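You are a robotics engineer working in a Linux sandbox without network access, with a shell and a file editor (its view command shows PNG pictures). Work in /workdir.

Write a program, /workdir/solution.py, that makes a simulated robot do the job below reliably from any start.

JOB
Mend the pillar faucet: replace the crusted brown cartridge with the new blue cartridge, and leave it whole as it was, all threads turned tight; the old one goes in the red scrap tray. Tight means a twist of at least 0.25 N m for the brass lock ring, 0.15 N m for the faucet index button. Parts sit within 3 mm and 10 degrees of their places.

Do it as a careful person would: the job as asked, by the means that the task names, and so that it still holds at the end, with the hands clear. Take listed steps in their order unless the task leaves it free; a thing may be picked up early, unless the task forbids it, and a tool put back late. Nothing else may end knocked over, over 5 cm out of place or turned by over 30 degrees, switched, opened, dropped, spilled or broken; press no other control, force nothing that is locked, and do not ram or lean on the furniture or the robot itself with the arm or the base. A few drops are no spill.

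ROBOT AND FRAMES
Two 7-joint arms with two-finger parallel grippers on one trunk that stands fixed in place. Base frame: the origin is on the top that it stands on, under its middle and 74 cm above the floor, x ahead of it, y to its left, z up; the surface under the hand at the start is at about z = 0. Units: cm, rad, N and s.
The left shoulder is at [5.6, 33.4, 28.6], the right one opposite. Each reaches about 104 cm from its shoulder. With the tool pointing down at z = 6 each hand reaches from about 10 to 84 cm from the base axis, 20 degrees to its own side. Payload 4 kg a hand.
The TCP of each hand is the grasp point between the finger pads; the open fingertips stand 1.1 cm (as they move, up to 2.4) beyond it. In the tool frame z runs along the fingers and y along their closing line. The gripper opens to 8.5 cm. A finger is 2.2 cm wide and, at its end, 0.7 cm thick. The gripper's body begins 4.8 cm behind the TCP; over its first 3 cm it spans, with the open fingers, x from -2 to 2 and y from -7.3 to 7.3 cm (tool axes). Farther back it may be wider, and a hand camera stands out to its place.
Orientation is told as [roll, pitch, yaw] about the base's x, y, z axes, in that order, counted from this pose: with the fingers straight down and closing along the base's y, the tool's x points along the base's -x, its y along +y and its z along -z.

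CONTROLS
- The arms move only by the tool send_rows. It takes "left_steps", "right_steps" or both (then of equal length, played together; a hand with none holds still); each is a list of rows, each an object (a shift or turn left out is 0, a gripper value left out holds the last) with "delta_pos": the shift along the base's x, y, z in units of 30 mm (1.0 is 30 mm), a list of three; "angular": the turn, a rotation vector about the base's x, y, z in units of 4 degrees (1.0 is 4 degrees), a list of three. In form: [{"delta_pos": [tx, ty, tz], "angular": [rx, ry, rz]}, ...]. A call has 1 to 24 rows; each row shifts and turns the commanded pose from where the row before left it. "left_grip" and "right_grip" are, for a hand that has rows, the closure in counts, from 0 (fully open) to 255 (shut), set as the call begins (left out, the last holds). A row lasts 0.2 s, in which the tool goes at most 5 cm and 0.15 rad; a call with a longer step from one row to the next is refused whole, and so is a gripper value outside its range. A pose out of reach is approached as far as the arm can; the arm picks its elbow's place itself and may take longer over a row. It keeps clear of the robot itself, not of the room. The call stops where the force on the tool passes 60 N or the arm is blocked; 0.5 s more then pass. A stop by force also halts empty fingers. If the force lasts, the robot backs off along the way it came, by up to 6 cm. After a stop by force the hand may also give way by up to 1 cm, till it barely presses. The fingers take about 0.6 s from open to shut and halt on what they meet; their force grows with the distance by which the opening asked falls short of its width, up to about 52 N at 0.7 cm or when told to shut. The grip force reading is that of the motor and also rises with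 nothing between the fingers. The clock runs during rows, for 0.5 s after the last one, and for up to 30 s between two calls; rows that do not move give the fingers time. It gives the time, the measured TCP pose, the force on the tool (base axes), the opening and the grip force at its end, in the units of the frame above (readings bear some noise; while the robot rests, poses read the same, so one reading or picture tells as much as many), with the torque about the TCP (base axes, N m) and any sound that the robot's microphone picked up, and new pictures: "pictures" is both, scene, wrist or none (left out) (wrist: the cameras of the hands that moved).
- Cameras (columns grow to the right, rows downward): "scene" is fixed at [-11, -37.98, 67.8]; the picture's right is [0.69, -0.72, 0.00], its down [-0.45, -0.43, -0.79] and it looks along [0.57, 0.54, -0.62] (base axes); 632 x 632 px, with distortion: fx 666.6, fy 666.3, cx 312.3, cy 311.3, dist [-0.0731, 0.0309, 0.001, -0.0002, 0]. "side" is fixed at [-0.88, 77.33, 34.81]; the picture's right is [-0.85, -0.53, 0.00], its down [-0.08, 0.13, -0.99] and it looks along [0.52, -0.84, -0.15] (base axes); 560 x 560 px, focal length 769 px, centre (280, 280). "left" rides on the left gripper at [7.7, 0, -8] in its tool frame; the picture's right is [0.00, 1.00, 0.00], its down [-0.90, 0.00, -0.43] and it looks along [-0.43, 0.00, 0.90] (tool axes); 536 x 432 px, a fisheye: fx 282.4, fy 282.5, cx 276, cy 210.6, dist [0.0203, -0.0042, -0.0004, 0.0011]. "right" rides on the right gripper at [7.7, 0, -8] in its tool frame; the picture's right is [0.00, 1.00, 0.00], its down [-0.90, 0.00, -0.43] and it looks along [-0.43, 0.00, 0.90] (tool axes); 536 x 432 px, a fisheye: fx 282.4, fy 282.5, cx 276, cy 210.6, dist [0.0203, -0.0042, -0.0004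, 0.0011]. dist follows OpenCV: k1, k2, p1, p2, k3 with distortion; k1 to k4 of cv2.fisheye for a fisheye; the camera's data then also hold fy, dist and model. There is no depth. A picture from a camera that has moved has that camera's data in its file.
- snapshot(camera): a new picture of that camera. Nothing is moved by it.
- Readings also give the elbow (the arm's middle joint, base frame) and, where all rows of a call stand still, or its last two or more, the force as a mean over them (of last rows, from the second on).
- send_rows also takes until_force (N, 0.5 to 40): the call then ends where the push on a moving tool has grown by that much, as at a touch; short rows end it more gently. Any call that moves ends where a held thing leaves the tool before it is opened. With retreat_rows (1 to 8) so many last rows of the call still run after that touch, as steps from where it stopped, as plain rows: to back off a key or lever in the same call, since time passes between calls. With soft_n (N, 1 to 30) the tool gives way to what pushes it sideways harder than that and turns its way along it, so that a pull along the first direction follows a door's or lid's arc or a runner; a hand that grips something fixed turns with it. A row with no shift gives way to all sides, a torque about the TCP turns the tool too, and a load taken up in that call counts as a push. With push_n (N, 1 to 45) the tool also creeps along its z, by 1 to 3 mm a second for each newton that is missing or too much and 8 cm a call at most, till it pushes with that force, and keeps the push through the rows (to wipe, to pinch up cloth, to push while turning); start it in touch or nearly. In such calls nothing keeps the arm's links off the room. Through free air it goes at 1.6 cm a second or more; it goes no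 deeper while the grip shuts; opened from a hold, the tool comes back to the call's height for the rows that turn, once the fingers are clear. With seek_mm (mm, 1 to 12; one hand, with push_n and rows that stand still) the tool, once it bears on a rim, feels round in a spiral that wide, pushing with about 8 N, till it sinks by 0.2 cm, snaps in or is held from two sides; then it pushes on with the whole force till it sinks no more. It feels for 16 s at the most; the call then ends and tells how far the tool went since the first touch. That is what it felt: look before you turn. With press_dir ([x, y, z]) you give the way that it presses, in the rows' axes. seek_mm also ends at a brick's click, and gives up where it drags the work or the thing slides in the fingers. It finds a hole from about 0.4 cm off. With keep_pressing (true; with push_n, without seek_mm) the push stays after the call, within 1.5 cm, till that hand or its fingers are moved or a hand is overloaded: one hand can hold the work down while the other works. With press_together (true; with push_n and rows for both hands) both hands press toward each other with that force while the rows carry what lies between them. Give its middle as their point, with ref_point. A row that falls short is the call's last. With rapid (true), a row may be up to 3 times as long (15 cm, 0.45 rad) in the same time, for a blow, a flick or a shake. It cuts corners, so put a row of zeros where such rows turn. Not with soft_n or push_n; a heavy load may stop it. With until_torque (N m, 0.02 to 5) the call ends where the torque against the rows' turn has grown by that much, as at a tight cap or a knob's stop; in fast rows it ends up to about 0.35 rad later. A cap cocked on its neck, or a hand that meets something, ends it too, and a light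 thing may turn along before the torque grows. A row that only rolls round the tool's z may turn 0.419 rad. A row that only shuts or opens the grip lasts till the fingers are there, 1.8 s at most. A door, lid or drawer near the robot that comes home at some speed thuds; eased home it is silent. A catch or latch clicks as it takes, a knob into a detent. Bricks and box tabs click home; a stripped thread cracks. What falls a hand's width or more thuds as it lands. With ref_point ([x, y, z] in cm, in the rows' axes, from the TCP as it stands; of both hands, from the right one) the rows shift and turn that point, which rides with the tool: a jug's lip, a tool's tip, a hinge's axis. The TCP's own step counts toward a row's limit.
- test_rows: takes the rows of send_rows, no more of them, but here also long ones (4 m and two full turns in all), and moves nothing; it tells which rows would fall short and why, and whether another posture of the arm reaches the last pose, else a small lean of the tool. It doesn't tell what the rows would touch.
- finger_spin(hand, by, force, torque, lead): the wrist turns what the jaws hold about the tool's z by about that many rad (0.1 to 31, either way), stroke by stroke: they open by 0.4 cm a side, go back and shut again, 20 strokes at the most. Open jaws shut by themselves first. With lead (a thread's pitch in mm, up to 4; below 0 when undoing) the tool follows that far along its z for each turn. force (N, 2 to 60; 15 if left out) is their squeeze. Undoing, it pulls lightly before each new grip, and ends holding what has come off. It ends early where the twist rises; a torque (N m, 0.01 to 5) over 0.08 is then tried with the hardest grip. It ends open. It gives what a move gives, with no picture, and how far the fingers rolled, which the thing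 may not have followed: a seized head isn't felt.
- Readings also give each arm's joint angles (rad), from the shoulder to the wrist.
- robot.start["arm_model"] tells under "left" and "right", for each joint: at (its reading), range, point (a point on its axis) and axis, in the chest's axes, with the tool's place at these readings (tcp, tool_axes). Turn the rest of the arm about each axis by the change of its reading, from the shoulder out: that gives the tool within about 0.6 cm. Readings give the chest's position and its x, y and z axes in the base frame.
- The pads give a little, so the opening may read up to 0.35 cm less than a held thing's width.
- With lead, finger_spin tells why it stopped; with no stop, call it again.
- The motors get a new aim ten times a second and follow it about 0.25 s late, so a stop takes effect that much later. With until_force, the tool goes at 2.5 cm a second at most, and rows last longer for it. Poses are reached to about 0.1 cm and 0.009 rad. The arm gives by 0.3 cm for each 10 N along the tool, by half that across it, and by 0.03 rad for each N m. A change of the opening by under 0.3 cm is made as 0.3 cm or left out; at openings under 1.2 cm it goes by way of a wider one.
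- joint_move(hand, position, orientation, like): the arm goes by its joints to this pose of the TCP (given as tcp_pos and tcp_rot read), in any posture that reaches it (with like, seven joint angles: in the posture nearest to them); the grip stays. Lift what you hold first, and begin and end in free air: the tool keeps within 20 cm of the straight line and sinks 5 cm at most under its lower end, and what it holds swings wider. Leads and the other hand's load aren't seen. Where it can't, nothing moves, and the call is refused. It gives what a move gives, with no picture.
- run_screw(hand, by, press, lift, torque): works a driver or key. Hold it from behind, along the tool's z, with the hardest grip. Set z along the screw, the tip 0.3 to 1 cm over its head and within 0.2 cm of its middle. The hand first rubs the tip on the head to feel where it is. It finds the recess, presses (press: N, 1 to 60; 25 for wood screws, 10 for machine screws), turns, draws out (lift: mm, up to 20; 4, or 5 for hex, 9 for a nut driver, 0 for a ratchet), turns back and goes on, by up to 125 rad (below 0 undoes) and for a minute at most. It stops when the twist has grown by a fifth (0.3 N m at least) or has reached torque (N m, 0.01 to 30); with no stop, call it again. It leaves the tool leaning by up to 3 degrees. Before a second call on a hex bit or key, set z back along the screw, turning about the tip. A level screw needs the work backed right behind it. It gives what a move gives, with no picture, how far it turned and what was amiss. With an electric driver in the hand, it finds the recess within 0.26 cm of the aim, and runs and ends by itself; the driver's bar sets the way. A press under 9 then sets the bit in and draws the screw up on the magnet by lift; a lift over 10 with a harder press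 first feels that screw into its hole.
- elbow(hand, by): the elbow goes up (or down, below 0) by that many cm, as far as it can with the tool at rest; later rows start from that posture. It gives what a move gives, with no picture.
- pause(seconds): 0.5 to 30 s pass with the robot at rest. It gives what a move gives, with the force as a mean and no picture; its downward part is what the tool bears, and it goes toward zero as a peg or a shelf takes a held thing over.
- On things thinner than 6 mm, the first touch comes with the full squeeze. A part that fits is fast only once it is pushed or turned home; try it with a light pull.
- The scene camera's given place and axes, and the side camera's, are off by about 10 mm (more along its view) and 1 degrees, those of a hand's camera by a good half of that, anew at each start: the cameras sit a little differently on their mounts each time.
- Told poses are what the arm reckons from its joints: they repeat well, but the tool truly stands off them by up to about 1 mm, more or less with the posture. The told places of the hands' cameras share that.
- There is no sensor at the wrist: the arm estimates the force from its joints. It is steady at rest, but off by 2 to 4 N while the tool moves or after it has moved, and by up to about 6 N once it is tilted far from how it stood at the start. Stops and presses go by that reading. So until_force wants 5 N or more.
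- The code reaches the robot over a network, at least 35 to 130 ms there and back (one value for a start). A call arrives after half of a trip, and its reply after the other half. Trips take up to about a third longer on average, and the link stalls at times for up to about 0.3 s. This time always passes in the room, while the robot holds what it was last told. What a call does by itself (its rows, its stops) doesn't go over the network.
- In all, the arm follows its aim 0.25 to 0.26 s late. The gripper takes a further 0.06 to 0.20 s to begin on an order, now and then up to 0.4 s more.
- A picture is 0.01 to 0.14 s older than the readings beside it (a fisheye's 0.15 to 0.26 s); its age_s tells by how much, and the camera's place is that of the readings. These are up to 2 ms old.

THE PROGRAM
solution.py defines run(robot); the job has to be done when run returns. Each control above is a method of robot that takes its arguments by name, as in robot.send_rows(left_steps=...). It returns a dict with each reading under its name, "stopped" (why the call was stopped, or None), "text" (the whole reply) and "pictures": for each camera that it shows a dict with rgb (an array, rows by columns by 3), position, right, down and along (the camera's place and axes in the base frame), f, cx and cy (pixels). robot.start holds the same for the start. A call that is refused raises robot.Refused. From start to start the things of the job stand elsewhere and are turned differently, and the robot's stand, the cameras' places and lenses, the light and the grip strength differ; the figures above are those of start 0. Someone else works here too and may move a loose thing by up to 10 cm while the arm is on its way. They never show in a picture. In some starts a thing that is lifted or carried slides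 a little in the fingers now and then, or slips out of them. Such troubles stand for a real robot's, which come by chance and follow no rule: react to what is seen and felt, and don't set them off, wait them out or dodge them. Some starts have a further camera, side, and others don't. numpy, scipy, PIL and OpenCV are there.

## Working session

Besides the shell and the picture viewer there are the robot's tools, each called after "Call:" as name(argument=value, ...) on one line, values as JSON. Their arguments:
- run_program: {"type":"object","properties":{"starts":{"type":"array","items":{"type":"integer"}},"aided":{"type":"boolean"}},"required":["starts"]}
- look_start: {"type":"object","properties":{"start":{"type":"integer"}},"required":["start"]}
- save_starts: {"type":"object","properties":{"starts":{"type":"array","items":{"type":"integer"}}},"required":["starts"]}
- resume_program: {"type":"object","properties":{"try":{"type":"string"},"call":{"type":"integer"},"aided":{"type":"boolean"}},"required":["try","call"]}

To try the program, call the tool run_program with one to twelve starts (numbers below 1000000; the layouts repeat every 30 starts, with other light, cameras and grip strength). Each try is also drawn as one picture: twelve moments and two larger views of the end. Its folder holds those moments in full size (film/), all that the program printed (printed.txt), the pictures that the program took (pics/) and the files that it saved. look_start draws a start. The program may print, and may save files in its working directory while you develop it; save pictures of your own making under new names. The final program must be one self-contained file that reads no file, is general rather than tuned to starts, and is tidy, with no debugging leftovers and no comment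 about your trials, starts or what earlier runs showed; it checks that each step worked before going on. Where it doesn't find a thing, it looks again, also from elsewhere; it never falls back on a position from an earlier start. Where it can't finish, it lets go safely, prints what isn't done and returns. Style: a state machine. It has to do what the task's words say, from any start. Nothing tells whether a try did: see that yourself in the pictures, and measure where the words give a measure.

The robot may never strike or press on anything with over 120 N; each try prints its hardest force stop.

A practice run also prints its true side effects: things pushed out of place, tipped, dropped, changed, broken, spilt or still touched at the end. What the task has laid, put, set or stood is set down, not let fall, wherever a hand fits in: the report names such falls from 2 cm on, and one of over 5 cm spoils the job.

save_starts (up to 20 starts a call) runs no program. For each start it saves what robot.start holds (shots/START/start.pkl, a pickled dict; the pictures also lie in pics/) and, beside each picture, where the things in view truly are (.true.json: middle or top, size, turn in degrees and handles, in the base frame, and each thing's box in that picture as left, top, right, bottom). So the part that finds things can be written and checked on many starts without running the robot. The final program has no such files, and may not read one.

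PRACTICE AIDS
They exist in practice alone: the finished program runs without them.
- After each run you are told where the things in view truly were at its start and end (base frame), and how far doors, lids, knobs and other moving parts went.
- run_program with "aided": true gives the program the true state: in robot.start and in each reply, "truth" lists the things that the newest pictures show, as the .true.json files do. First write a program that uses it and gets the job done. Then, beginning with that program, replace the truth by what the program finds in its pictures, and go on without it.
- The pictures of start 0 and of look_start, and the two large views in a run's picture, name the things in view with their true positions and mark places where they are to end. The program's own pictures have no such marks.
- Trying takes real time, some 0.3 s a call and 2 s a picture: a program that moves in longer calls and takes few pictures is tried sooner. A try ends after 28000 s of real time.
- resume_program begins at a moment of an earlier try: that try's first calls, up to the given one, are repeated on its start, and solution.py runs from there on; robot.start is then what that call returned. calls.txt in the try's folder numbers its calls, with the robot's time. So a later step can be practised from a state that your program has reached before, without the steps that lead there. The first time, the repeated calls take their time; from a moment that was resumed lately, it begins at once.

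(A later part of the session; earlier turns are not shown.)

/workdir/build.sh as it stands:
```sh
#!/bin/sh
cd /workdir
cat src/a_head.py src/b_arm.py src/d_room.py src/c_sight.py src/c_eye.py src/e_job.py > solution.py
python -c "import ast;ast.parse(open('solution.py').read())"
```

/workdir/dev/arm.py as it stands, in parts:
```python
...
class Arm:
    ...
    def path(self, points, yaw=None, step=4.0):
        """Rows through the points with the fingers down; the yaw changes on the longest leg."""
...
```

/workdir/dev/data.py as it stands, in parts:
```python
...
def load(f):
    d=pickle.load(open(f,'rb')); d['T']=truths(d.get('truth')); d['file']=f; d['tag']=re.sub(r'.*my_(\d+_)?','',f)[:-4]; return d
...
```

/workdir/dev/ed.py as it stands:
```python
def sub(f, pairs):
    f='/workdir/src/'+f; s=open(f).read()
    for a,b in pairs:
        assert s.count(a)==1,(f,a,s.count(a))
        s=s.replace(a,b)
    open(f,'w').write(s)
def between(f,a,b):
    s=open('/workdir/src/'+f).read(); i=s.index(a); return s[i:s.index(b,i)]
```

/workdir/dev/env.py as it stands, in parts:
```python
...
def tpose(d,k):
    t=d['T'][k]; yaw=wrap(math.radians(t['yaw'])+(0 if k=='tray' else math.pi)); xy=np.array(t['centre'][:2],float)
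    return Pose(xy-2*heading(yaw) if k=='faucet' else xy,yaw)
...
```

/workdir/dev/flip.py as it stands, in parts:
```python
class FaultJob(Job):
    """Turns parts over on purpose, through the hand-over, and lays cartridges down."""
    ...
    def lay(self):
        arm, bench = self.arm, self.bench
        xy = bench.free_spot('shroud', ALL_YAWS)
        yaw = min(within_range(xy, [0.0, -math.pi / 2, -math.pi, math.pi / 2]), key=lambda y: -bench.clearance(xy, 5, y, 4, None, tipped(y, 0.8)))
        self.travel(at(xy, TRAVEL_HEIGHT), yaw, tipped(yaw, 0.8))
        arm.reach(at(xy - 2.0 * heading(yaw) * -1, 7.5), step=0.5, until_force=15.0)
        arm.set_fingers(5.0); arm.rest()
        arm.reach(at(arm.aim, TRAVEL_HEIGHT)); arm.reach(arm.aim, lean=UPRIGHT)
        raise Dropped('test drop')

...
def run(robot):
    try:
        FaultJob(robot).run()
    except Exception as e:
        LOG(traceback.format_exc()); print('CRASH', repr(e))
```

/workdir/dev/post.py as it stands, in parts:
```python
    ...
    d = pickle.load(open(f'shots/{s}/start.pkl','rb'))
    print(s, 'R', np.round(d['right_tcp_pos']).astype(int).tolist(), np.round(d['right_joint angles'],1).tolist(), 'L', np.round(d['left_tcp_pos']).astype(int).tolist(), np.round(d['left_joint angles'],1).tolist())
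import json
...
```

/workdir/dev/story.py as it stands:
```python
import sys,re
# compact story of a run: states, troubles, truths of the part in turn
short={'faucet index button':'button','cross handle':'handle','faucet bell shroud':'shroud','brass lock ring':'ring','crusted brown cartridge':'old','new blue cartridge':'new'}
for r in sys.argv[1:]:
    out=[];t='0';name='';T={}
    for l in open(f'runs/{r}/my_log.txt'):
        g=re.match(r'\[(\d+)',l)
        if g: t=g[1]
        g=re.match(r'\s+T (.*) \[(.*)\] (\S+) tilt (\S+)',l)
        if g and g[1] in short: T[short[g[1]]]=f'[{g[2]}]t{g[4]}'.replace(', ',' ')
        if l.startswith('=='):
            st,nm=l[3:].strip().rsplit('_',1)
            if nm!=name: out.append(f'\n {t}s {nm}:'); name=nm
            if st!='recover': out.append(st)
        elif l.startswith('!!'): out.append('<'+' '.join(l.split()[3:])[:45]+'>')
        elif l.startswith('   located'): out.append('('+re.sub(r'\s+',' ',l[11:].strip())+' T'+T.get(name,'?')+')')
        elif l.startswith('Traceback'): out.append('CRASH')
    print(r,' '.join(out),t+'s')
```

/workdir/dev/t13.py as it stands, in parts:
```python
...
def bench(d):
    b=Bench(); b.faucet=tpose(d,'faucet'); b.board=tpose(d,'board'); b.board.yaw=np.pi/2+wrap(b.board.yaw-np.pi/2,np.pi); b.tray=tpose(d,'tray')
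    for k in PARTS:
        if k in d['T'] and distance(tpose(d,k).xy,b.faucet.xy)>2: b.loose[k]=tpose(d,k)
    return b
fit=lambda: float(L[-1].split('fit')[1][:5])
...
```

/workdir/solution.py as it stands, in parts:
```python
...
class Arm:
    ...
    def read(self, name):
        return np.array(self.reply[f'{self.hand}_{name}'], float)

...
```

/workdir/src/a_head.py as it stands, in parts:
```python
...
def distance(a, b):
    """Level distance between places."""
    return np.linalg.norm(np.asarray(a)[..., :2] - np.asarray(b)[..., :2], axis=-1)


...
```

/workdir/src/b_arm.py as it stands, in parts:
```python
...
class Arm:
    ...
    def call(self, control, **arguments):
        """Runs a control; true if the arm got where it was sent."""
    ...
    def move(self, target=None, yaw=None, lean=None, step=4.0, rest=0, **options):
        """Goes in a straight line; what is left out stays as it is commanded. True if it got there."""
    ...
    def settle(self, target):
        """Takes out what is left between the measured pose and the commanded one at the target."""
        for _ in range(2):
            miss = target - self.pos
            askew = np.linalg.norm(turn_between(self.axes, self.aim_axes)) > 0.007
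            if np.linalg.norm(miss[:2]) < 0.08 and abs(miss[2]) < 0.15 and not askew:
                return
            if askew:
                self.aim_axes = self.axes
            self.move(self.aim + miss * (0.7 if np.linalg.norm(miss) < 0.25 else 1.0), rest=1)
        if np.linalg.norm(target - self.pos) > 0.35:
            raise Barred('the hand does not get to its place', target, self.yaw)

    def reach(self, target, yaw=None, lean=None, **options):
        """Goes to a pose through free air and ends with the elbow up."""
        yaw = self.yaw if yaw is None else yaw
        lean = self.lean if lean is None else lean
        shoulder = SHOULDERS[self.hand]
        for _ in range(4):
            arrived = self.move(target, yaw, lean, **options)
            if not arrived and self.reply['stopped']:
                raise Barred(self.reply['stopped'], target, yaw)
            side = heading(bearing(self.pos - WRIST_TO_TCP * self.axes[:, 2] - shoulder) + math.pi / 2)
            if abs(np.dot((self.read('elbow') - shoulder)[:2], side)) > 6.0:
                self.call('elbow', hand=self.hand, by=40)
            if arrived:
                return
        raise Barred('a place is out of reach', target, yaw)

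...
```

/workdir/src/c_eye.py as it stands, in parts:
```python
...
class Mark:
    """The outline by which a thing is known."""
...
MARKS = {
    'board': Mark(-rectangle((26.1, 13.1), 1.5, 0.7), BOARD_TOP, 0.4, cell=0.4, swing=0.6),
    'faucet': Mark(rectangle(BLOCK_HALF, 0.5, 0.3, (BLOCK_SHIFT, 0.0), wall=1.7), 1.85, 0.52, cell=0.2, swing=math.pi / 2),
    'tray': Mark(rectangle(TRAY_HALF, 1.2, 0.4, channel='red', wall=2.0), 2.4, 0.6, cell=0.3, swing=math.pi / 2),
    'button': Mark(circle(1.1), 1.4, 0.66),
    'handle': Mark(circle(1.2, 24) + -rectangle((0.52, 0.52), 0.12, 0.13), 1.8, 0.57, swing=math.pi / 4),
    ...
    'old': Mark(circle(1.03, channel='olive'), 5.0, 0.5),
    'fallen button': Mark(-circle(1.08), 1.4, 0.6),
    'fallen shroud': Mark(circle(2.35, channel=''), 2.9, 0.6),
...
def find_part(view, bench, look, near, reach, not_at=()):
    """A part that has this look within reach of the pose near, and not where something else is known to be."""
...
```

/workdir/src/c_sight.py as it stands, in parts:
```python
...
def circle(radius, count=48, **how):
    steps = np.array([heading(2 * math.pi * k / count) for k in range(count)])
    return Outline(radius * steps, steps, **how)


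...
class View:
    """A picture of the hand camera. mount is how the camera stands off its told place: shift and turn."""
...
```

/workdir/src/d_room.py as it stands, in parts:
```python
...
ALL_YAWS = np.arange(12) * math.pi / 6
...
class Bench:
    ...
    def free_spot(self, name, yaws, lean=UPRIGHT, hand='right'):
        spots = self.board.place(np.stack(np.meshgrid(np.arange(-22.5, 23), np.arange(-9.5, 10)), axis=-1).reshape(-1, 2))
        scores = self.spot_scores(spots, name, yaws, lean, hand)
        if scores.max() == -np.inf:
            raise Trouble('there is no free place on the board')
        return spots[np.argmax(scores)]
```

View /workdir/v/a.png

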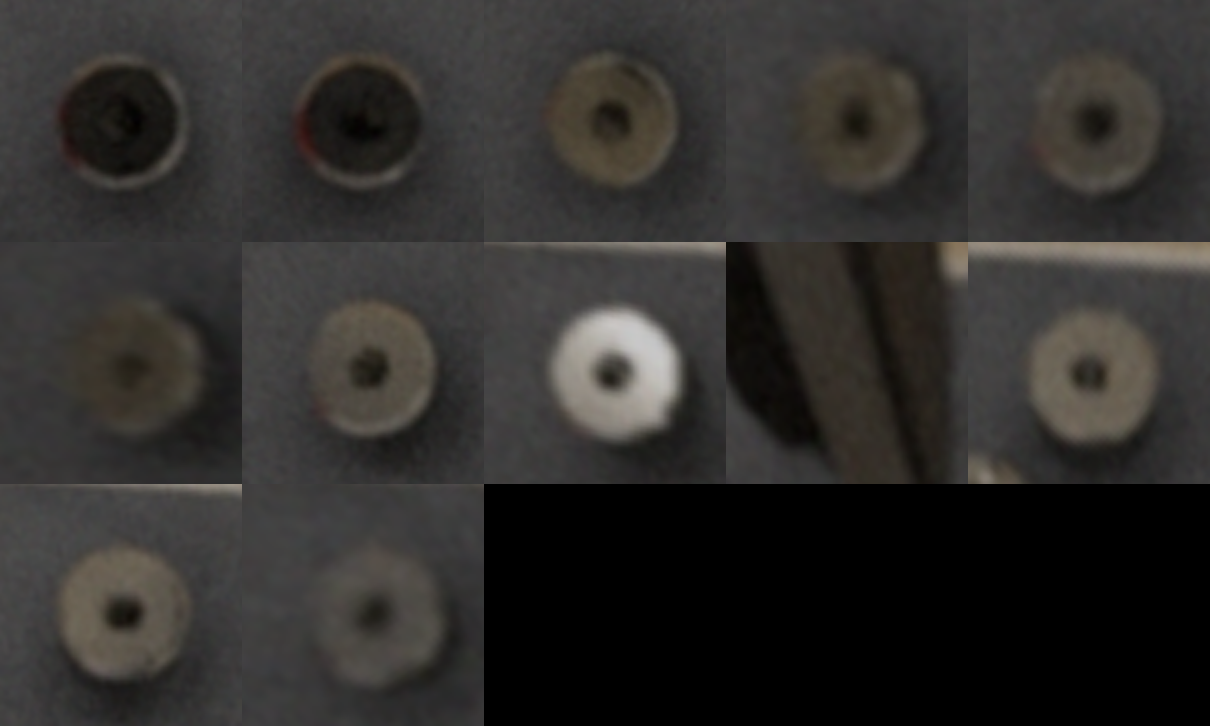

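```bash
cd /workdir && cat dev/data.py; cat > dev/t19.py <<'E'
from t13 import *
fs=sorted(glob.glob('runs/024_*/my_*fell_button.pkl'))+sorted(glob.glob('runs/028_start44/my_*locate_button.pkl'))[:10]
ds=[load(f) for f in fs]; ds=[d for d in ds if 'button' in d['T']]
def bn(d):
    r=d['file'].rsplit('/',1)[0]; e=load(sorted(glob.glob(r+'/my_000*'))[0]); b=bench(e); b.loose.pop('button',None); return b
bs=[bn(d) for d in ds]
for nm,o in (('both',circle(1.25,24,channel='')+circle(0.35,24)),('32/16',circle(1.25,32,channel='')+circle(0.35,16)),('hole',-circle(0.35,24))):
    MARKS['fallen button']=Mark(o,1.4,0.0); print(nm)
    up=[];dn=[];wide=[]
    for d,b in zip(ds,bs):
        t=tpose(d,'button'); v=View(d,d['mount'])
        p=find_part(v,b,'fallen button',t,2.0); s=f"{fit():.2f}({distance(p.xy,t.xy):.1f})"
        if d['T']['button']['tilt']>100:
            dn.append(s); p=find_part(v,b,'fallen button',t,25.0,[t.xy]); wide.append(f'{fit():.2f}')
        else: up.append(s)
    print(' upright',*up); print(' turned',*dn); print(' false',*wide)
MARKS['x']=0
print('button mark on turned', [ (find_part(View(d,d['mount']),b,'button',tpose(d,'button'),2.0),fit())[1] for d,b in zip(ds,bs) if d['T']['button']['tilt']>100])
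E
python dev/t19.py
```

```text
import pickle,glob,sys,numpy as np,re,math,os
NAMES = {'button': 'faucet index button', 'handle': 'cross handle', 'shroud': 'faucet bell shroud', 'ring': 'brass lock ring',
         'old': 'crusted brown cartridge', 'new': 'new blue cartridge', 'tray': 'red scrap tray', 'board': 'grey work board',
         'faucet': 'pillar faucet on its stone block'}
def truths(tr): return {k:t for k,n in NAMES.items() for t in (tr or []) if t['name']==n and 'centre' in t}
def load(f):
    d=pickle.load(open(f,'rb')); d['T']=truths(d.get('truth')); d['file']=f; d['tag']=re.sub(r'.*my_(\d+_)?','',f)[:-4]; return d
def run(r,pat='*'): return [load(f) for f in sorted(glob.glob(f'{r}/my_{pat}.pkl'))]
both
 upright 0.63(0.1) 0.52(0.0) 0.56(0.2) 0.57(0.1) 0.39(0.1) 0.40(0.1) 0.58(0.2) 0.59(0.1) 0.61(0.1) 0.63(0.1) 0.54(0.1) 0.51(0.4) 0.66(0.2) 0.57(0.1)
 turned 0.69(0.3) 0.78(0.2) 0.83(0.2) 0.79(0.2) 0.80(0.1) 0.70(0.2) 0.85(0.2) 0.94(0.2) 0.20(2.5) 0.91(0.2) 0.89(0.2) 0.74(0.3)
 false 0.52 0.51 0.41 0.46 0.43 0.46 0.51 0.46 0.47 0.52 0.48 0.52
32/16
 upright 0.72(0.1) 0.68(0.0) 0.69(0.2) 0.70(0.1) 0.48(0.1) 0.51(0.1) 0.70(0.2) 0.68(0.1) 0.69(0.1) 0.68(0.1) 0.66(0.0) 0.63(0.0) 0.74(0.2) 0.70(0.1)
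 turned 0.69(0.2) 0.81(0.2) 0.81(0.2) 0.76(0.2) 0.76(0.1) 0.68(0.3) 0.84(0.2) 0.94(0.3) 0.17(2.1) 0.89(0.2) 0.87(0.2) 0.70(0.4)
 false 0.53 0.48 0.41 0.43 0.41 0.44 0.48 0.51 0.47 0.51 0.43 0.48
hole
 upright 0.55(1.5) 0.57(1.7) 0.64(1.6) 0.62(1.7) 0.69(1.5) 0.73(1.5) 0.62(1.4) 0.62(1.7) 0.53(1.5) 0.61(1.6) 0.53(1.4) 0.54(1.7) 0.56(0.2) 0.59(1.5)
 turned 0.73(0.2) 0.76(0.2) 0.79(0.1) 0.77(0.2) 0.81(0.1) 0.65(0.2) 0.83(0.2) 0.85(0.3) 0.64(1.6) 0.81(0.2) 0.86(0.2) 0.76(0.3)
 false 0.72 0.70 0.68 0.68 0.61 0.57 0.73 0.73 0.73 0.77 0.77 0.66
button mark on turned [0.16, 0.18, 0.42, 0.36, 0.36, 0.3, 0.44, 0.79, 0.43, 0.65, 0.61, 0.49]
```

```bash
cd /workdir && sed -i "s/^for nm,o in .*/for nm,o in (('20\/28',circle(1.25,20,channel='')+circle(0.35,28)),('20\/32 .3',circle(1.25,20,channel='')+circle(0.3,32)),('1.3',circle(1.3,24,channel='')+circle(0.33,32))):/" dev/t19.py && python dev/t19.py
```

```text
20/28
 upright 0.57(0.1) 0.50(0.1) 0.51(0.2) 0.52(0.1) 0.38(1.5) 0.39(2.1) 0.54(0.2) 0.54(0.1) 0.55(0.1) 0.57(0.1) 0.50(0.1) 0.52(0.5) 0.62(0.1) 0.53(0.1)
 turned 0.69(0.3) 0.77(0.2) 0.84(0.2) 0.80(0.2) 0.81(0.1) 0.70(0.2) 0.85(0.2) 0.93(0.2) 0.24(2.5) 0.91(0.2) 0.90(0.2) 0.75(0.3)
 false 0.53 0.55 0.48 0.51 0.45 0.50 0.55 0.47 0.53 0.55 0.55 0.54
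20/32 .3
 upright 0.57(0.1) 0.50(0.1) 0.50(0.2) 0.52(0.1) 0.39(1.5) 0.42(2.1) 0.56(0.2) 0.55(0.1) 0.54(0.1) 0.55(0.1) 0.49(0.1) 0.51(0.5) 0.66(0.2) 0.52(0.1)
 turned 0.69(0.3) 0.75(0.2) 0.84(0.2) 0.81(0.2) 0.81(0.1) 0.71(0.2) 0.85(0.2) 0.93(0.2) 0.25(2.5) 0.91(0.2) 0.90(0.2) 0.77(0.3)
 false 0.50 0.57 0.51 0.54 0.45 0.52 0.54 0.47 0.53 0.57 0.56 0.55
1.3
 upright 0.55(0.1) 0.45(0.6) 0.49(0.2) 0.50(0.1) 0.39(0.5) 0.37(0.5) 0.55(0.2) 0.55(0.1) 0.52(0.1) 0.51(0.1) 0.50(0.1) 0.52(0.5) 0.60(0.2) 0.44(0.1)
 turned 0.68(0.3) 0.77(0.1) 0.86(0.2) 0.82(0.2) 0.83(0.1) 0.72(0.2) 0.87(0.2) 0.94(0.2) 0.22(2.5) 0.91(0.2) 0.91(0.2) 0.78(0.3)
 false 0.52 0.54 0.47 0.50 0.44 0.47 0.53 0.45 0.53 0.59 0.49 0.56
button mark on turned [0.16, 0.18, 0.42, 0.36, 0.36, 0.3, 0.44, 0.79, 0.43, 0.65, 0.61, 0.49]
```

```bash
cd /workdir && python - <<'E'
import sys; sys.path.insert(0,'dev')
from ed import *
sub('c_eye.py',[("'fallen button': Mark(-circle(1.08), 1.4, 0.6),","'fallen button': Mark(circle(1.3, 24, channel='') + circle(0.33, 32), 1.4, 0.64),")])
s=open('dev/flip.py').read()
s=s.replace("        FaultJob(robot).run()","        FaultJob.TODO = [{'button', 'shroud', 'new'}, {'ring', 'old', 'new'}, {'old', 'new'}][round(robot.start['right_tcp_pos'][0] * 100) % 3]\n        FaultJob(robot).run()")
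open('dev/flip.py','w').write(s)
import pickle,glob
for f in sorted(glob.glob('shots/*/start.pkl'),key=lambda f:int(f.split('/')[1])):
    print(f.split('/')[1],round(pickle.load(open(f,'rb'))['right_tcp_pos'][0]*100)%3,end='; ')
E
./build.sh && cat dev/flip.py >> solution.py
```

```text
0 1; 1 2; 2 2; 3 2; 4 2; 5 2; 6 2; 7 1; 8 1; 9 2; 10 1; 11 0; 12 2; 13 2; 14 1; 15 2; 16 0; 17 1; 18 1; 19 1; 20 2; 21 2; 22 0; 23 0; 24 2; 25 0; 26 0; 27 0; 28 2; 29 2; 
```

Call:
run_program(starts=[22,8,3], aided=true)

```text
start 22: the program ran to its end; ended at 1727 s after 1065 calls; force stops 0; side effects: none; picture: runs/029_start22/film.png
truly, at the start (base frame, cm): pillar faucet on its stone block middle [26.4, 1.2, 5.4], turned -97.0 degrees; new blue cartridge middle [25.3, 17.7, 4.8], turned -12.0 degrees; cross handle middle [26.2, -0.7, 12.8], turned -97.0 degrees; faucet bell shroud middle [26.2, -0.7, 10.3], turned -97.0 degrees; faucet index button middle [26.2, -0.7, 14.4], turned -97.0 degrees; crusted brown cartridge middle [26.2, -0.7, 10.7], turned -97.0 degrees; red scrap tray top [23.9, -18.1, 1.2], turned -91.0 degrees; faucet leaflet middle [55.0, -2.5, 13.3], turned -94.0 degrees; left sliding door middle [75.0, 2.0, 29.5], slid to 51.9 (shut 0.0, open 51.9); red scrap tray middle [23.9, -18.1, 2.0], turned -91.0 degrees; grey work board middle [27.6, -1.1, 0.4], turned -91.0 degrees
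truly, at the end (base frame, cm): pillar faucet on its stone block middle [26.4, 1.0, 5.4], turned -97.0 degrees; new blue cartridge middle [25.3, 17.8, 4.8], turned -10.0 degrees; cross handle middle [35.4, 15.2, 1.7], turned -105.0 degrees; brass lock ring middle [37.1, -19.5, 1.7], turned -69.0 degrees; faucet bell shroud middle [36.2, -11.5, 2.3], turned -60.0 degrees; faucet index button middle [37.2, -3.8, 1.5], turned -96.0 degrees; crusted brown cartridge middle [25.7, -16.6, 5.2], turned -90.0 degrees; red scrap tray top [23.9, -18.1, 1.2], turned -91.0 degrees; grey work board middle [27.6, -1.2, 0.4], turned -91.0 degrees; faucet leaflet middle [55.0, -2.5, 13.3], turned -94.0 degrees; red scrap tray middle [23.9, -18.1, 2.0], turned -91.0 degrees
truly, parts that move: left sliding door slides from 0 (shut) to 519 (open) mm: 519 at the start, 519 to 519 on the way, 519 at the end
!! PICK new the fingers did not close on the part
!! PICK new the fingers did not close on the part
!! PICK new the fingers did not close on the part
!! PICK new the fingers did not close on the part
!! PICK new the fingers did not close on the part
!! PICK new the fingers did not close on the part
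!! PICK new the fingers did not close on the part
!! PICK new the fingers did not close on the part
Stopped because the fingers did not close on the part. Not done: fit the new cartridge, fit the lock ring, fit the bell shroud, fit the cross handle, fit the index button.

start 8: the program ran to its end; ended at 1510 s after 919 calls; force stops 0; side effects: none; picture: runs/029_start8/film.png
truly, at the start (base frame, cm): pillar faucet on its stone block middle [31.2, 15.7, 5.4], turned -111.0 degrees; new blue cartridge middle [16.3, 22.9, 4.8], turned -153.0 degrees; cross handle middle [30.4, 13.8, 12.8], turned -111.0 degrees; faucet bell shroud middle [30.4, 13.8, 10.3], turned -111.0 degrees; faucet index button middle [30.4, 13.8, 14.4], turned -111.0 degrees; red scrap tray top [25.4, -2.2, 1.2], turned -89.0 degrees; faucet leaflet middle [54.5, 12.2, 13.3], turned -88.0 degrees; red scrap tray middle [25.4, -2.2, 2.0], turned -89.0 degrees; left sliding door middle [75.0, 17.0, 29.5], slid to 51.9 (shut 0.0, open 51.9); grey work board middle [28.7, 14.9, 0.4], turned -89.0 degrees
truly, at the end (base frame, cm): pillar faucet on its stone block middle [31.2, 15.6, 5.4], turned -111.0 degrees; new blue cartridge middle [16.6, 22.9, 4.8], turned -150.0 degrees; cross handle middle [23.1, 29.3, 1.7], turned -135.0 degrees; brass lock ring middle [19.6, 13.2, 1.7], turned -100.0 degrees; faucet bell shroud middle [38.5, -3.5, 2.3], turned -90.0 degrees; faucet index button middle [38.5, 4.4, 1.5], turned -54.0 degrees; crusted brown cartridge middle [25.3, -2.4, 5.2], turned -92.0 degrees; red scrap tray top [25.5, -2.2, 1.2], turned -89.0 degrees; grey work board middle [28.8, 14.9, 0.4], turned -89.0 degrees; red scrap tray middle [25.5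, -2.2, 2.0], turned -89.0 degrees; faucet leaflet middle [54.5, 12.2, 13.3], turned -88.0 degrees
truly, parts that move: left sliding door slides from 0 (shut) to 519 (open) mm: 519 at the start, 519 to 519 on the way, 519 at the end
!! PUT_AWAY old stopped in row 24 (right hand): the forc
!! PICK new the fingers did not close on the part
!! PICK new the fingers did not close on the part
!! PICK new the fingers did not close on the part
!! PICK new the fingers did not close on the part
!! PICK new the fingers did not close on the part
!! PICK new the fingers did not close on the part
!! PICK new the fingers did not close on the part
!! PICK new the fingers did not close on the part
Stopped because the fingers did not close on the part. Not done: fit the new cartridge, fit the lock ring, fit the bell shroud, fit the cross handle, fit the index button.

start 3: the program ran to its end; ended at 766 s after 478 calls; force stops 0; side effects: none; picture: runs/029_start3/film.png
truly, at the start (base frame, cm): pillar faucet on its stone block middle [32.9, 11.3, 5.4], turned -115.0 degrees; new blue cartridge middle [23.4, 26.8, 4.8], turned 47.0 degrees; cross handle middle [32.0, 9.5, 12.8], turned -115.0 degrees; faucet bell shroud middle [32.0, 9.5, 10.3], turned -115.0 degrees; faucet index button middle [32.0, 9.5, 14.4], turned -115.0 degrees; red scrap tray top [26.5, -4.9, 1.2], turned -95.0 degrees; faucet leaflet middle [61.2, 15.4, 13.3], turned -88.0 degrees; grey work board middle [31.5, 11.8, 0.4], turned -95.0 degrees; red scrap tray middle [26.5, -4.9, 2.0], turned -95.0 degrees; left sliding door middle [80.0, 17.0, 29.5], slid to 51.9 (shut 0.0, open 51.9)
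truly, at the end (base frame, cm): pillar faucet on its stone block middle [32.9, 11.3, 5.4], turned -115.0 degrees; new blue cartridge middle [23.4, 26.8, 4.8], turned 47.0 degrees; cross handle middle [38.6, -3.3, 1.7], turned -75.0 degrees; brass lock ring middle [37.8, -11.3, 1.7], turned -114.0 degrees; faucet bell shroud middle [35.1, 25.3, 2.3], turned 179.0 degrees; faucet index button middle [22.0, 14.3, 1.5], turned -88.0 degrees; crusted brown cartridge middle [35.0, 24.0, 4.9], turned 172.0 degrees; red scrap tray top [26.6, -4.8, 1.2], turned -95.0 degrees; red scrap tray middle [26.6, -4.8, 2.0], turned -95.0 degrees; grey work board middle [31.5, 11.8, 0.4], turned -95.0 degrees; faucet leaflet middle [61.2, 15.4, 13.3], turned -88.0 degrees
truly, parts that move: left sliding door slides from 0 (shut) to 519 (open) mm: 519 at the start, 519 to 519 on the way, 519 at the end
!! TAKE_OFF old the fingers did not close on the part
!! TAKE_OFF old the fingers did not close on the part
!! TAKE_OFF old the fingers did not close on the part
!! TAKE_OFF old the fingers did not close on the part
!! TAKE_OFF old the fingers did not close on the part
!! TAKE_OFF old the fingers did not close on the part
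!! TAKE_OFF old the fingers did not close on the part
Stopped because the fingers did not close on the part. Not done: take off the old cartridge, fit the new cartridge, fit the lock ring, fit the bell shroud, fit the cross handle, fit the index button.
```

```bash
cd /workdir && python dev/story.py 029_start22 029_start8 029_start3 | cut -c1-900; awk '/== pick_new/{c++} c==1' runs/029_start22/my_log.txt | grep -v "find\|label" | cut -c1-210 | head -60 | tail -32
```

```text
029_start22 
 0s button: survey take_off put_away hand_over stand_up locate (fallen button [35.77 -9.64] 210 T[35.8 -9.7 1.5]t180) pick_fallen hand_over stand_up locate (button [35.89 -9.79] 330 T[35.9 -9.8 1.5]t0) pick put_away 
 394s handle: take_off put_away 
 428s shroud: take_off put_away hand_over stand_up locate (fallen shroud [ 35.64 -11.49] 240 T[35.8 -11.6 2.3]t180) pick_fallen hand_over stand_up locate (shroud [ 35.84 -11.65] 390 T[35.9 -11.7 2.3]t0) pick put_away 
 739s ring: take_off put_away 
 834s old: take_off put_away 
 879s new: pick <the fingers did not close on the part> locate (new [25.23 17.66] 160 T[25.3 17.7 4.8]t0) pick <the fingers did not close on the part> locate (new [25.23 17.69] 165 T[25.3 17.7 4.8]t0) pick <the fingers did not close on the part> locate (new [25.23 17.67] 160 T[25.3 17.7 4.8]t0) pick <the fingers did not close on the part> locate (new [25.2 17.71] 165 T[25.3 17.7 4.8]t0) pick <the fingers did not close on the part> locate (new [25.24 17.78] 165 T[25.3 17.7 4.8]t0) pick <the fingers did not close on the part> locate (new [25.24 17.85] 165 T[25.3 17.7 4.8]t0) pick <the fingers did not close on the part> locate (new [25.26 17.82] 165 T[25.3 17.7 4.8]t0) pick <the fingers did not close on the part> locate (new [25.21 17.79] 160 T[25.3 17.8 4.8]t0) give_up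 1726s
029_start8 
 0s button: survey take_off put_away 
 138s handle: take_off put_away 
 172s shroud: take_off put_away 
 213s ring: take_off put_away hand_over stand_up locate (fallen ring [19.39 5.9 ] 162 T[19.4 6.0 1.7]t180) pick_fallen hand_over stand_up locate (ring [19.47 6.17] 342 T[19.4 6.2 1.7]t0) pick put_away 
 568s old: take_off put_away <stopped in row 24 (right hand): the force on > put_away 
 640s new: pick <the fingers did not close on the part> locate (new [16.47 22.74] 15 T[16.3 22.9 4.8]t0) pick <the fingers did not close on the part> locate (new [16.5 22.73] 15 T[16.3 22.9 4.8]t0) pick <the fingers did not close on the part> locate (new [16.51 22.72] 15 T[16.3 22.9 4.8]t0) pick <the fingers did not close on the part> locate (new [16.49 22.73] 25 T[16.3 22.9 4.8]t0) pick <the fingers did not close on the part> locate (new [16.59 22.69] 15 T[16.5 22.8 4.8]t0) pick <the fingers did not close on the part> locate (new [16.58 22.71] 25 T[16.5 22.8 4.8]t0) pick <the fingers did not close on the part> locate (new [16.55 22.72] 20 T[16.5 22.8 4.8]t0) pick <the fingers did not close on the part> locate (new [16.72 22.87] 30 T[16.5 22.8 4.8]t0) give_up 1510s
029_start3 
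 0s button: survey take_off put_away 
 126s handle: take_off put_away 
 159s shroud: take_off put_away 
 204s ring: take_off put_away 
 305s old: take_off put_away <test drop> locate take_off <the fingers did not close on the part> locate take_off <the fingers did not close on the part> locate take_off <the fingers did not close on the part> locate take_off <the fingers did not close on the part> locate take_off <the fingers did not close on the part> locate take_off <the fingers did not close on the part> locate take_off <the fingers did not close on the part> locate give_up 765s
[915.5] r elbow: p=[25.49 17.89 19.35] rot=[-0.002 0.0 -2.876] F=[-0.2 -1.1 0.3] Tz=0.0 w=2.96 gf=0.1 j7=-0.682 e=[9 -6 61]
[918.9] r n=14 d=[0.0 0.0 -6.8] w=-0.00 o=None: p=[25.52 17.82 12.48] rot=[-0.002 -0.002 -2.878] F=[0.0 0.4 0.2] Tz=-0.01 w=2.96 gf=0.0 j7=-0.653 e=[9 -4 59]
[920.0] r elbow: p=[25.54 17.84 12.5] rot=[-0.002 0.0 -2.876] F=[0.1 -0.2 0.7] Tz=-0.01 w=2.96 gf=0.1 j7=-0.712 e=[11 -5 60]
[921.1] r n=3 d=[0.0 0.0 0.0] w=0.00 o=None: p=[25.52 17.83 12.48] rot=[-0.002 0.0 -2.876] F=[0.1 -0.1 0.7] Tz=-0.01 w=2.96 gf=0.0 j7=-0.712 e=[11 -5 60]
   look 62
   seen new [25.25 17.67] -180.0
[922.3] r n=2 d=[0.0 0.0 6.8] w=-0.00 o=None: p=[25.52 17.82 19.3] rot=[-0.003 0.0 -2.876] F=[0.0 0.9 -0.5] Tz=0.07 w=2.96 gf=0.1 j7=-0.745 e=[10 -7 62]
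[923.4] r n=2 d=[0.0 0.0 0.0] w=-0.79 o=None: p=[25.54 17.85 19.32] rot=[-0.002 0.002 2.616] F=[0.1 -0.3 0.9] Tz=-0.15 w=2.96 gf=0.0 j7=-1.243 e=[3 -3 58]
[925.8] r elbow: p=[25.55 17.84 19.28] rot=[0.0 0.002 2.622] F=[-0.5 0.0 -1.0] Tz=-0.09 w=2.96 gf=0.1 j7=-1.663 e=[14 -9 62]
[929.2] r n=14 d=[0.0 0.0 -6.8] w=0.00 o=None: p=[25.52 17.82 12.38] rot=[0.002 0.002 2.62] F=[-0.1 -0.5 1.9] Tz=0.1 w=2.96 gf=0.1 j7=-1.653 e=[15 -6 60]
[930.3] r n=3 d=[0.0 0.0 0.0] w=0.00 o=None: p=[25.53 17.83 12.43] rot=[0.0 0.002 2.62] F=[-0.1 -0.6 2.0] Tz=0.11 w=2.96 gf=0.1 j7=-1.653 e=[15 -6 60]
   look 63
   seen new [25.19 17.68] -180.0
     cross [25.23 17.66] [-0.01  0.   -0.01  0.   -0.01  0.    0.01  0.01  0.   -0.01]
[931.4] r n=2 d=[0.0 0.0 6.8] w=0.00 o=None: p=[25.5 17.82 19.21] rot=[-0.002 0.002 2.62] F=[-0.2 0.1 -0.3] Tz=0.19 w=2.96 gf=0.1 j7=-1.663 e=[14 -9 62]
[936.7] r n=24 d=[0.03 -0.03 0.0] w=3.32 o=3.0: p=[25.54 17.9 19.24] rot=[0.007 0.0 -0.346] F=[-0.6 0.1 -0.6] Tz=-0.11 w=2.96 gf=0.0 j7=1.239 e=[26 -12 59]
[938.6] r elbow: p=[25.54 17.86 19.21] rot=[0.003 0.002 -0.347] F=[-1.2 -0.1 -0.6] Tz=0.06 w=2.96 gf=0.0 j7=1.513 e=[18 -10 62]
[942.0] r n=14 d=[-0.0 -0.0 -6.8] w=-0.00 o=None: p=[25.57 17.84 12.32] rot=[0.003 0.002 -0.347] F=[0.5 -0.4 1.4] Tz=-0.06 w=2.96 gf=0.1 j7=1.51 e=[19 -8 60]
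[943.1] r n=3 d=[0.0 0.0 0.0] w=0.00 o=None: p=[25.56 17.83 12.34] rot=[0.003 0.002 -0.349] F=[0.5 -0.4 1.4] Tz=-0.06 w=2.96 gf=0.0 j7=1.51 e=[19 -8 60]
   look 64
   seen new [25.21 17.7 ] -20.0
[943.9] r n=1 d=[-0.0 0.0 0.0] w=-0.00 o=None: p=[25.56 17.83 12.33] rot=[0.003 0.002 -0.349] F=[0.4 -0.4 1.4] Tz=-0.06 w=2.96 gf=0.0 j7=1.51 e=[19 -8 60]
[945.9] r n=7 d=[0.0 0.0 -3.2] w=0.00 o=None: p=[25.5 17.83 9.14] rot=[0.002 0.002 -0.349] F=[-0.5 0.0 2.1] Tz=0.02 w=2.96 gf=0.0 j7=1.501 e=[19 -7 59]
[946.8] r n=2 d=[-0.27 -0.17 0.36] w=0.00 o=None: p=[25.25 17.67 9.43] rot=[0.003 0.002 -0.349] F=[0.4 0.2 -0.7] Tz=-0.01 w=2.96 gf=0.0 j7=1.497 e=[19 -7 59]
[948.4] r n=5 d=[0.0 0.0 -1.56] w=0.00 o=None: p=[25.21 17.65 7.93] rot=[0.002 0.002 -0.349] F=[-0.6 0.0 2.3] Tz=0.15 w=2.96 gf=0.1 j7=1.492 e=[19 -6 58]
[949.5] r n=1 d=[0.0 0.0 0.0] w=0.00 o=0.0: p=[25.22 17.65 7.94] rot=[0.003 0.002 -0.349] F=[-0.6 0.1 2.6] Tz=0.15 w=2.09 gf=39.8 j7=1.492 e=[19 -6 58]
!! PICK new the fingers did not close on the part
== recover_new
[950.7] r n=3 d=[0.0 0.0 0.0] w=0.00 o=None: p=[25.22 17.65 7.94] rot=[0.003 0.002 -0.349] F=[-0.5 0.2 2.7] Tz=0.15 w=2.09 gf=39.8 j7=1.492 e=[19 -6 58]
   look 65
[951.9] r n=1 d=[0.0 0.0 0.0] w=0.00 o=3.0: p=[25.21 17.65 7.93] rot=[0.003 0.002 -0.349] F=[-0.6 0.0 2.2] Tz=0.15 w=3.0 gf=0.1 j7=1.492 e=[19 -6 58]
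[954.1] r n=8 d=[0.0 0.0 11.2] w=0.00 o=None: p=[25.26 17.68 19.2] rot=[0.003 0.002 -0.349] F=[-0.5 -1.0 -1.3] Tz=0.06 w=3.0 gf=0.1 j7=1.503 e=[18 -11 62]
```

```bash
cd /workdir && python - <<'E'
import sys; sys.path.insert(0,'dev')
from ed import *
sub('b_arm.py',[("""            self.move(self.aim + miss * (0.7 if np.linalg.norm(miss) < 0.25 else 1.0), rest=1)
""","""            self.aim = target - miss * (0.7 if np.linalg.norm(miss) < 0.25 else 1.0)
            self.move(target, rest=1)
"""),
("""side)) > 6.0:
                self.call('elbow', hand=self.hand, by=40)
""","""side)) > 8.0:
                self.call('elbow', hand=self.hand, by=40)
                self.aim = self.pos
""")])
s=open('dev/flip.py').read()
s=s.replace("bench.free_spot('shroud', ALL_YAWS)","bench.free_spot('old', ALL_YAWS)").replace("[{'button', 'shroud', 'new'}, {'ring', 'old', 'new'}, {'old', 'new'}]","[{'new'}, {'old', 'new'}, {'old', 'new'}]")
open('dev/flip.py','w').write(s)
E
grep -n "elbow" -B1 -A2 runs/029_start22/my_log.txt | grep -v "find\|look\|seen" | cut -c1-150 | sed -n 1,40p; grep -n "settle" src/*.py
```

```text
22-[17.6] r n=4 d=[0.0 -0.0 0.0] w=-1.45 o=None: p=[25.68 -1.04 19.41] rot=[0.003 0.002 -1.374] F=[-0.3 0.8 -0.4] Tz=0.05 w=8.51 gf=0.1 j7=1.136 e=[5 
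23:[18.8] r elbow: p=[25.78 -1.02 19.48] rot=[0.003 0.002 -1.374] F=[-1.4 -0.1 -0.2] Tz=-0.08 w=8.51 gf=0.0 j7=1.052 e=[6 -19 68]
24-[19.9] r n=3 d=[0.0 0.0 0.0] w=0.00 o=None: p=[25.76 -1.03 19.46] rot=[0.003 0.002 -1.374] F=[-1.4 -0.1 -0.1] Tz=-0.07 w=8.51 gf=0.1 j7=1.054 e=[6 
26-[21.8] r n=4 d=[0.0 -0.0 0.0] w=-1.50 o=None: p=[25.76 -0.99 19.44] rot=[0.005 0.005 -2.874] F=[0.1 0.8 0.5] Tz=0.02 w=8.51 gf=0.1 j7=0.138 e=[-4 -
27:[24.3] r elbow: p=[25.76 -1.01 19.43] rot=[0.005 0.005 -2.871] F=[0.3 -0.1 -0.1] Tz=0.04 w=8.51 gf=0.0 j7=-0.442 e=[6 -18 68]
28-[25.5] r n=3 d=[0.0 0.0 0.0] w=0.00 o=None: p=[25.74 -1.02 19.42] rot=[0.005 0.003 -2.871] F=[0.3 -0.1 -0.1] Tz=0.04 w=8.51 gf=0.1 j7=-0.44 e=[6 -1
30-[27.4] r n=4 d=[0.0 -0.0 0.0] w=-1.45 o=None: p=[25.73 -1.0 19.47] rot=[0.004 0.005 1.96] F=[0.0 0.8 -0.7] Tz=-0.15 w=8.51 gf=0.1 j7=-1.36 e=[-4 -7
31:[30.0] r elbow: p=[25.75 -1.02 19.44] rot=[0.005 0.0 1.958] F=[-0.7 -0.4 0.4] Tz=0.05 w=8.51 gf=0.1 j7=-1.972 e=[8 -20 68]
32-[31.1] r n=3 d=[0.0 0.0 0.0] w=0.00 o=None: p=[25.73 -1.03 19.43] rot=[0.005 0.0 1.958] F=[-0.7 -0.5 0.5] Tz=0.05 w=8.51 gf=0.1 j7=-1.972 e=[8 -20 
--
92-[104.4] r n=1 d=[0.0 0.0 0.0] w=0.00 o=None: p=[26.1 -0.77 19.44] rot=[0.003 0.009 -0.131] F=[0.2 -0.2 -1.3] Tz=0.0 w=2.58 gf=39.6 j7=1.103 e=[37 -
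93:[107.2] r elbow: p=[26.09 -0.76 19.44] rot=[0.003 0.009 -0.131] F=[-0.4 -0.1 -1.2] Tz=-0.02 w=2.58 gf=39.9 j7=1.831 e=[17 -25 68]
94-[112.5] r n=22 d=[11.02 0.76 13.5] w=-3.01 o=None: p=[37.08 -0.04 32.92] rot=[0.0 0.003 -3.14] F=[-0.2 0.5 -0.9] Tz=0.18 w=2.58 gf=40.0 j7=-0.75 e=
95-[115.6] r n=12 d=[-0.0 0.0 0.0] w=0.00 o=None: p=[37.16 -0.09 32.88] rot=[-1.569 -0.002 3.137] F=[-3.8 -0.1 -3.0] Tz=-0.25 w=2.58 gf=39.8 j7=1.337 
--
100-[129.2] l n=12 d=[-0.0 -19.0 -0.0] w=-0.00 o=4.4: p=[37.0 10.09 32.94] rot=[2.646 -1.569 2.063] F=[0.5 -0.4 -1.0] Tz=-0.33 w=4.33 gf=0.0 j7=-0.579
101:[131.7] l elbow: p=[36.94 10.14 32.93] rot=[1.391 -1.571 -2.963] F=[0.6 -0.2 -1.1] Tz=-0.28 w=4.33 gf=0.1 j7=-0.288 e=[28 44 63]
102-[132.7] l n=2 d=[0.04 -0.1 0.05] w=-0.00 o=None: p=[37.02 10.07 32.93] rot=[1.817 -1.571 2.894] F=[0.0 0.1 -0.2] Tz=-0.25 w=4.33 gf=0.0 j7=-0.288 
103-[133.8] r n=3 d=[0.0 0.0 0.0] w=0.00 o=None: p=[37.06 0.02 32.95] rot=[-1.573 0.003 -3.138] F=[-3.4 0.0 -3.9] Tz=-0.19 w=2.58 gf=40.2 j7=1.337 e=[
--
116-[151.3] l n=7 d=[0.0 0.0 0.0] w=-2.62 o=None: p=[36.99 4.14 32.95] rot=[0.002 -0.003 2.092] F=[0.4 1.2 0.5] Tz=0.0 w=2.58 gf=40.2 j7=-0.236 e=[29 
117:[153.6] l elbow: p=[36.98 4.14 32.97] rot=[0.0 -0.004 2.096] F=[-0.2 -0.1 -0.5] Tz=0.04 w=2.58 gf=39.5 j7=0.127 e=[19 29 68]
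118-[155.3] l n=5 d=[-1.17 -13.76 -9.5] w=-0.00 o=None: p=[35.8 -9.69 23.44] rot=[0.0 -0.004 2.096] F=[-0.1 1.5 1.7] Tz=0.03 w=2.58 gf=39.9 j7=-0.15 e
119:[156.4] l elbow: p=[35.83 -9.6 23.47] rot=[0.0 -0.004 2.096] F=[0.4 1.2 0.7] Tz=-0.04 w=2.58 gf=39.7 j7=-0.096 e=[24 18 64]
120-[161.7] l n=24 d=[0.0 0.0 -11.81] w=-0.00 o=None: p=[35.87 -9.61 11.66] rot=[0.0 -0.004 2.096] F=[-0.4 0.9 2.3] Tz=-0.07 w=2.58 gf=39.3 j7=-0.145 
121-[165.1] l n=14 d=[0.0 0.0 -6.89] w=0.00 o=None: p=[35.85 -9.69 4.85] rot=[0.0 -0.004 2.096] F=[-0.2 -1.1 1.6] Tz=0.01 w=2.58 gf=39.8 j7=-0.176 e=[
122:[166.3] l elbow: p=[35.84 -9.66 4.86] rot=[0.0 -0.004 2.096] F=[-0.9 0.1 0.2] Tz=-0.01 w=2.58 gf=39.9 j7=-0.063 e=[27 11 58]
123-[168.4] l n=13 d=[0.0 0.0 -2.5] w=-0.00 o=None: p=[35.79 -9.64 3.76] rot=[0.0 -0.004 2.096] F=[-0.7 2.4 1.4] Tz=-0.05 w=2.58 gf=39.7 j7=-0.068 e=[
124-     | stopped in row 8 (left hand): the force on the tool changed by as much as was asked; the commanded pose now lies on the row's line, as far 
--
132-[193.1] r n=13 d=[-1.17 -9.76 -13.5] w=1.80 o=4.4: p=[36.03 -9.86 19.43] rot=[0.004 -0.004 -0.524] F=[0.3 0.9 0.3] Tz=0.09 w=4.41 gf=0.1 j7=1.593 
133:[195.0] r elbow: p=[35.99 -9.71 19.37] rot=[0.0 -0.004 -0.524] F=[-0.9 -1.7 -0.5] Tz=0.0 w=4.41 gf=0.0 j7=1.848 e=[18 -28 69]
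134-[196.2] r n=3 d=[0.0 0.0 0.0] w=0.00 o=None: p=[36.0 -9.71 19.37] rot=[0.0 -0.004 -0.524] F=[-0.9 -1.7 -0.5] Tz=-0.01 w=4.41 gf=0.1 j7=1.848 e=[18
--
141-[200.1] r n=4 d=[0.0 0.0 -0.0] w=-1.57 o=None: p=[35.87 -9.64 19.35] rot=[-0.003 -0.002 -2.094] F=[-0.1 -0.6 0.3] Tz=-0.08 w=4.41 gf=0.1 j7=0.803 
142:[202.1] r elbow: p=[35.9 -9.67 19.37] rot=[-0.003 -0.002 -2.091] F=[0.1 -0.2 -0.7] Tz=0.07 w=4.41 gf=0.1 j7=0.52 e=[14 -23 69]
143-[203.3] r n=3 d=[0.0 0.0 0.0] w=0.00 o=None: p=[35.9 -9.68 19.34] rot=[-0.003 -0.002 -2.091] F=[0.2 -0.3 -0.6] Tz=0.06 w=4.41 gf=0.1 j7=0.52 e=[14
145-[205.2] r n=2 d=[0.0 0.0 -0.0] w=-0.79 o=None: p=[35.99 -9.72 19.38] rot=[-0.004 -0.005 -2.881] F=[-0.9 1.0 -1.1] Tz=-0.07 w=4.41 gf=0.0 j7=0.007 
146:[206.3] r elbow: p=[36.02 -9.75 19.39] rot=[-0.005 -0.003 -2.881] F=[-0.2 0.4 0.0] Tz=-0.03 w=4.41 gf=0.0 j7=-0.058 e=[11 -19 68]
147-[207.5] r n=3 d=[0.0 0.0 0.0] w=0.00 o=None: p=[36.02 -9.75 19.38] rot=[-0.004 -0.003 -2.881] F=[-0.2 0.4 0.0] Tz=-0.03 w=4.41 gf=0.1 j7=-0.058 e=
src/b_arm.py:191:    def settle(self, target):
src/e_job.py:181:            arm.settle(over)
src/e_job.py:363:        arm.settle(over)
src/e_job.py:543:        arm.settle(MEETING)
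src/e_job.py:547:        helper.settle(target + 6.0 * LEFT)
```

```bash
cd /workdir && awk '/== put_away_old/{c++} c==1' runs/029_start8/my_log.txt | grep -v "find\|label" | cut -c1-210 | head -16; awk '/== put_away_old/{c++} c==1' runs/029_start3/my_log.txt | grep -v "find\|label" | cut -c1-210 | head -22
```

```text
== put_away_old
[600.7] r n=15 d=[8.08 -17.21 0.0] w=-1.08 o=None: p=[38.62 -3.67 19.55] rot=[-0.002 0.804 -1.576] F=[0.5 0.0 0.7] Tz=-0.03 w=2.08 gf=39.8 j7=2.114 e=[25 -40 66]
[602.3] r elbow: p=[38.65 -3.63 19.52] rot=[-0.002 0.803 -1.574] F=[1.0 0.6 0.4] Tz=0.03 w=2.08 gf=39.6 j7=2.288 e=[23 -34 67]
[608.0] r n=24 d=[0.0 -1.92 -11.52] w=-0.00 o=None: p=[38.61 -5.49 8.72] rot=[0.007 0.808 -1.565] F=[1.7 -0.7 0.7] Tz=0.11 w=2.08 gf=40.0 j7=2.866 e=[34 -36 60]
     | stopped in row 24 (right hand): the force on the tool changed by as much as was asked; the commanded pose now lies on the row's line, as far along as 
!! PUT_AWAY old stopped in row 24 (right hand): the force on the tool changed by as much as was asked; the commanded pose now lies on the row's line, as far along as the tool got
== recover_old
[609.2] r n=3 d=[0.0 0.0 0.0] w=0.00 o=None: p=[38.69 -5.45 8.75] rot=[-0.002 0.801 -1.573] F=[0.4 -1.1 0.7] Tz=0.01 w=2.08 gf=40.1 j7=2.836 e=[34 -36 60]
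   look 37
     T crusted brown cartridge [38.7, -3.8, 7.3] -180.0 tilt 54
[611.5] r n=8 d=[0.0 0.0 10.79] w=-0.00 o=None: p=[38.66 -5.36 19.53] rot=[0.0 0.799 -1.571] F=[2.4 0.2 -0.9] Tz=0.13 w=2.08 gf=39.8 j7=2.297 e=[23 -35 67]
== put_away_old
[340.7] r n=14 d=[3.05 15.61 0.0] w=-1.01 o=None: p=[35.17 25.1 19.47] rot=[-0.002 0.801 -1.569] F=[2.0 -1.0 -2.2] Tz=0.25 w=2.09 gf=43.5 j7=0.995 e=[31 -22 60]
[343.4] r elbow: p=[35.15 25.09 19.43] rot=[0.0 0.801 -1.566] F=[1.5 0.0 0.1] Tz=0.24 w=2.09 gf=43.7 j7=1.766 e=[24 -17 63]
[348.8] r n=24 d=[-0.0 -1.92 -11.52] w=-0.00 o=None: p=[35.18 23.31 8.85] rot=[0.003 0.819 -1.56] F=[0.1 -1.5 11.9] Tz=0.26 w=2.09 gf=44.0 j7=2.66 e=[30 -14 57]
[349.6] r n=1 d=[-0.0 -0.08 -0.48] w=0.00 o=None: p=[35.28 23.38 8.55] rot=[0.005 0.827 -1.559] F=[0.9 -2.5 13.6] Tz=0.34 w=2.09 gf=43.7 j7=2.686 e=[31 -14 57]
[351.4] r n=1 d=[0.0 0.0 0.0] w=0.00 o=5.0: p=[35.27 23.41 8.5] rot=[0.005 0.825 -1.558] F=[2.4 -0.9 -0.4] Tz=0.32 w=4.97 gf=0.1 j7=2.683 e=[30 -14 57]
[352.5] r n=3 d=[0.0 0.0 0.0] w=0.00 o=None: p=[35.27 23.41 8.5] rot=[0.005 0.825 -1.558] F=[2.4 -0.9 -0.3] Tz=0.32 w=4.97 gf=0.1 j7=2.683 e=[30 -14 57]
[354.2] r n=3 d=[0.0 0.0 12.0] w=-0.00 o=None: p=[35.13 23.01 19.46] rot=[0.006 0.803 -1.565] F=[0.6 -1.0 -2.5] Tz=0.06 w=4.97 gf=0.0 j7=1.901 e=[23 -17 64]
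[356.5] r n=6 d=[0.0 0.0 0.0] w=0.00 o=None: p=[35.18 23.09 19.45] rot=[0.0 0.002 -1.566] F=[-1.2 -1.3 -0.8] Tz=0.21 w=4.97 gf=0.1 j7=0.693 e=[16 -1 55]
!! PUT_AWAY old test drop
== recover_old
[357.6] r n=3 d=[0.0 0.0 0.0] w=0.00 o=None: p=[35.14 23.11 19.47] rot=[-0.002 0.003 -1.566] F=[0.4 -1.7 1.2] Tz=0.24 w=4.97 gf=0.0 j7=0.695 e=[16 -1 55]
   look 18
     T faucet bell shroud [35.1, 25.3, 2.3] 179.0 tilt 0
     T crusted brown cartridge [35.0, 24.0, 4.9] 172.0 tilt 99
[358.9] r n=1 d=[0.0 0.0 0.0] w=0.00 o=4.0: p=[35.14 23.11 19.46] rot=[-0.002 0.003 -1.566] F=[0.4 -1.7 1.3] Tz=0.25 w=3.96 gf=0.1 j7=0.695 e=[16 -1 55]
[359.7] r n=1 d=[0.0 0.0 0.0] w=-0.00 o=None: p=[35.14 23.11 19.46] rot=[-0.002 0.003 -1.566] F=[0.5 -1.7 1.2] Tz=0.25 w=3.96 gf=0.1 j7=0.695 e=[16 -1 55]
== locate_old
[361.9] r n=8 d=[0.02 0.09 0.0] w=1.05 o=4.0: p=[35.22 23.14 19.48] rot=[0.002 0.002 -0.516] F=[-0.1 0.4 0.3] Tz=-0.04 w=3.96 gf=0.1 j7=1.66 e=[18 -3 55]
[363.1] r n=3 d=[0.0 0.0 0.0] w=0.00 o=None: p=[35.16 23.16 19.48] rot=[0.0 0.004 -0.518] F=[0.1 -0.8 -0.2] Tz=-0.03 w=3.96 gf=0.2 j7=1.658 e=[18 -3 55]
   look 19
[364.4] r n=1 d=[0.0 0.0 0.0] w=-0.00 o=None: p=[35.16 23.16 19.48] rot=[0.0 0.004 -0.518] F=[0.0 -0.8 -0.2] Tz=-0.03 w=3.96 gf=0.0 j7=1.658 e=[18 -3 55]
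```

```bash
cd /workdir && ./build.sh && cat dev/flip.py >> solution.py && rm -f runs/028_start44/my_0[2-9]*.pkl runs/028_start44/my_1*.pkl; df -h /workdir | tail -1
```

```text
/dev/vda        252G  4.8G   77G   6% /
```

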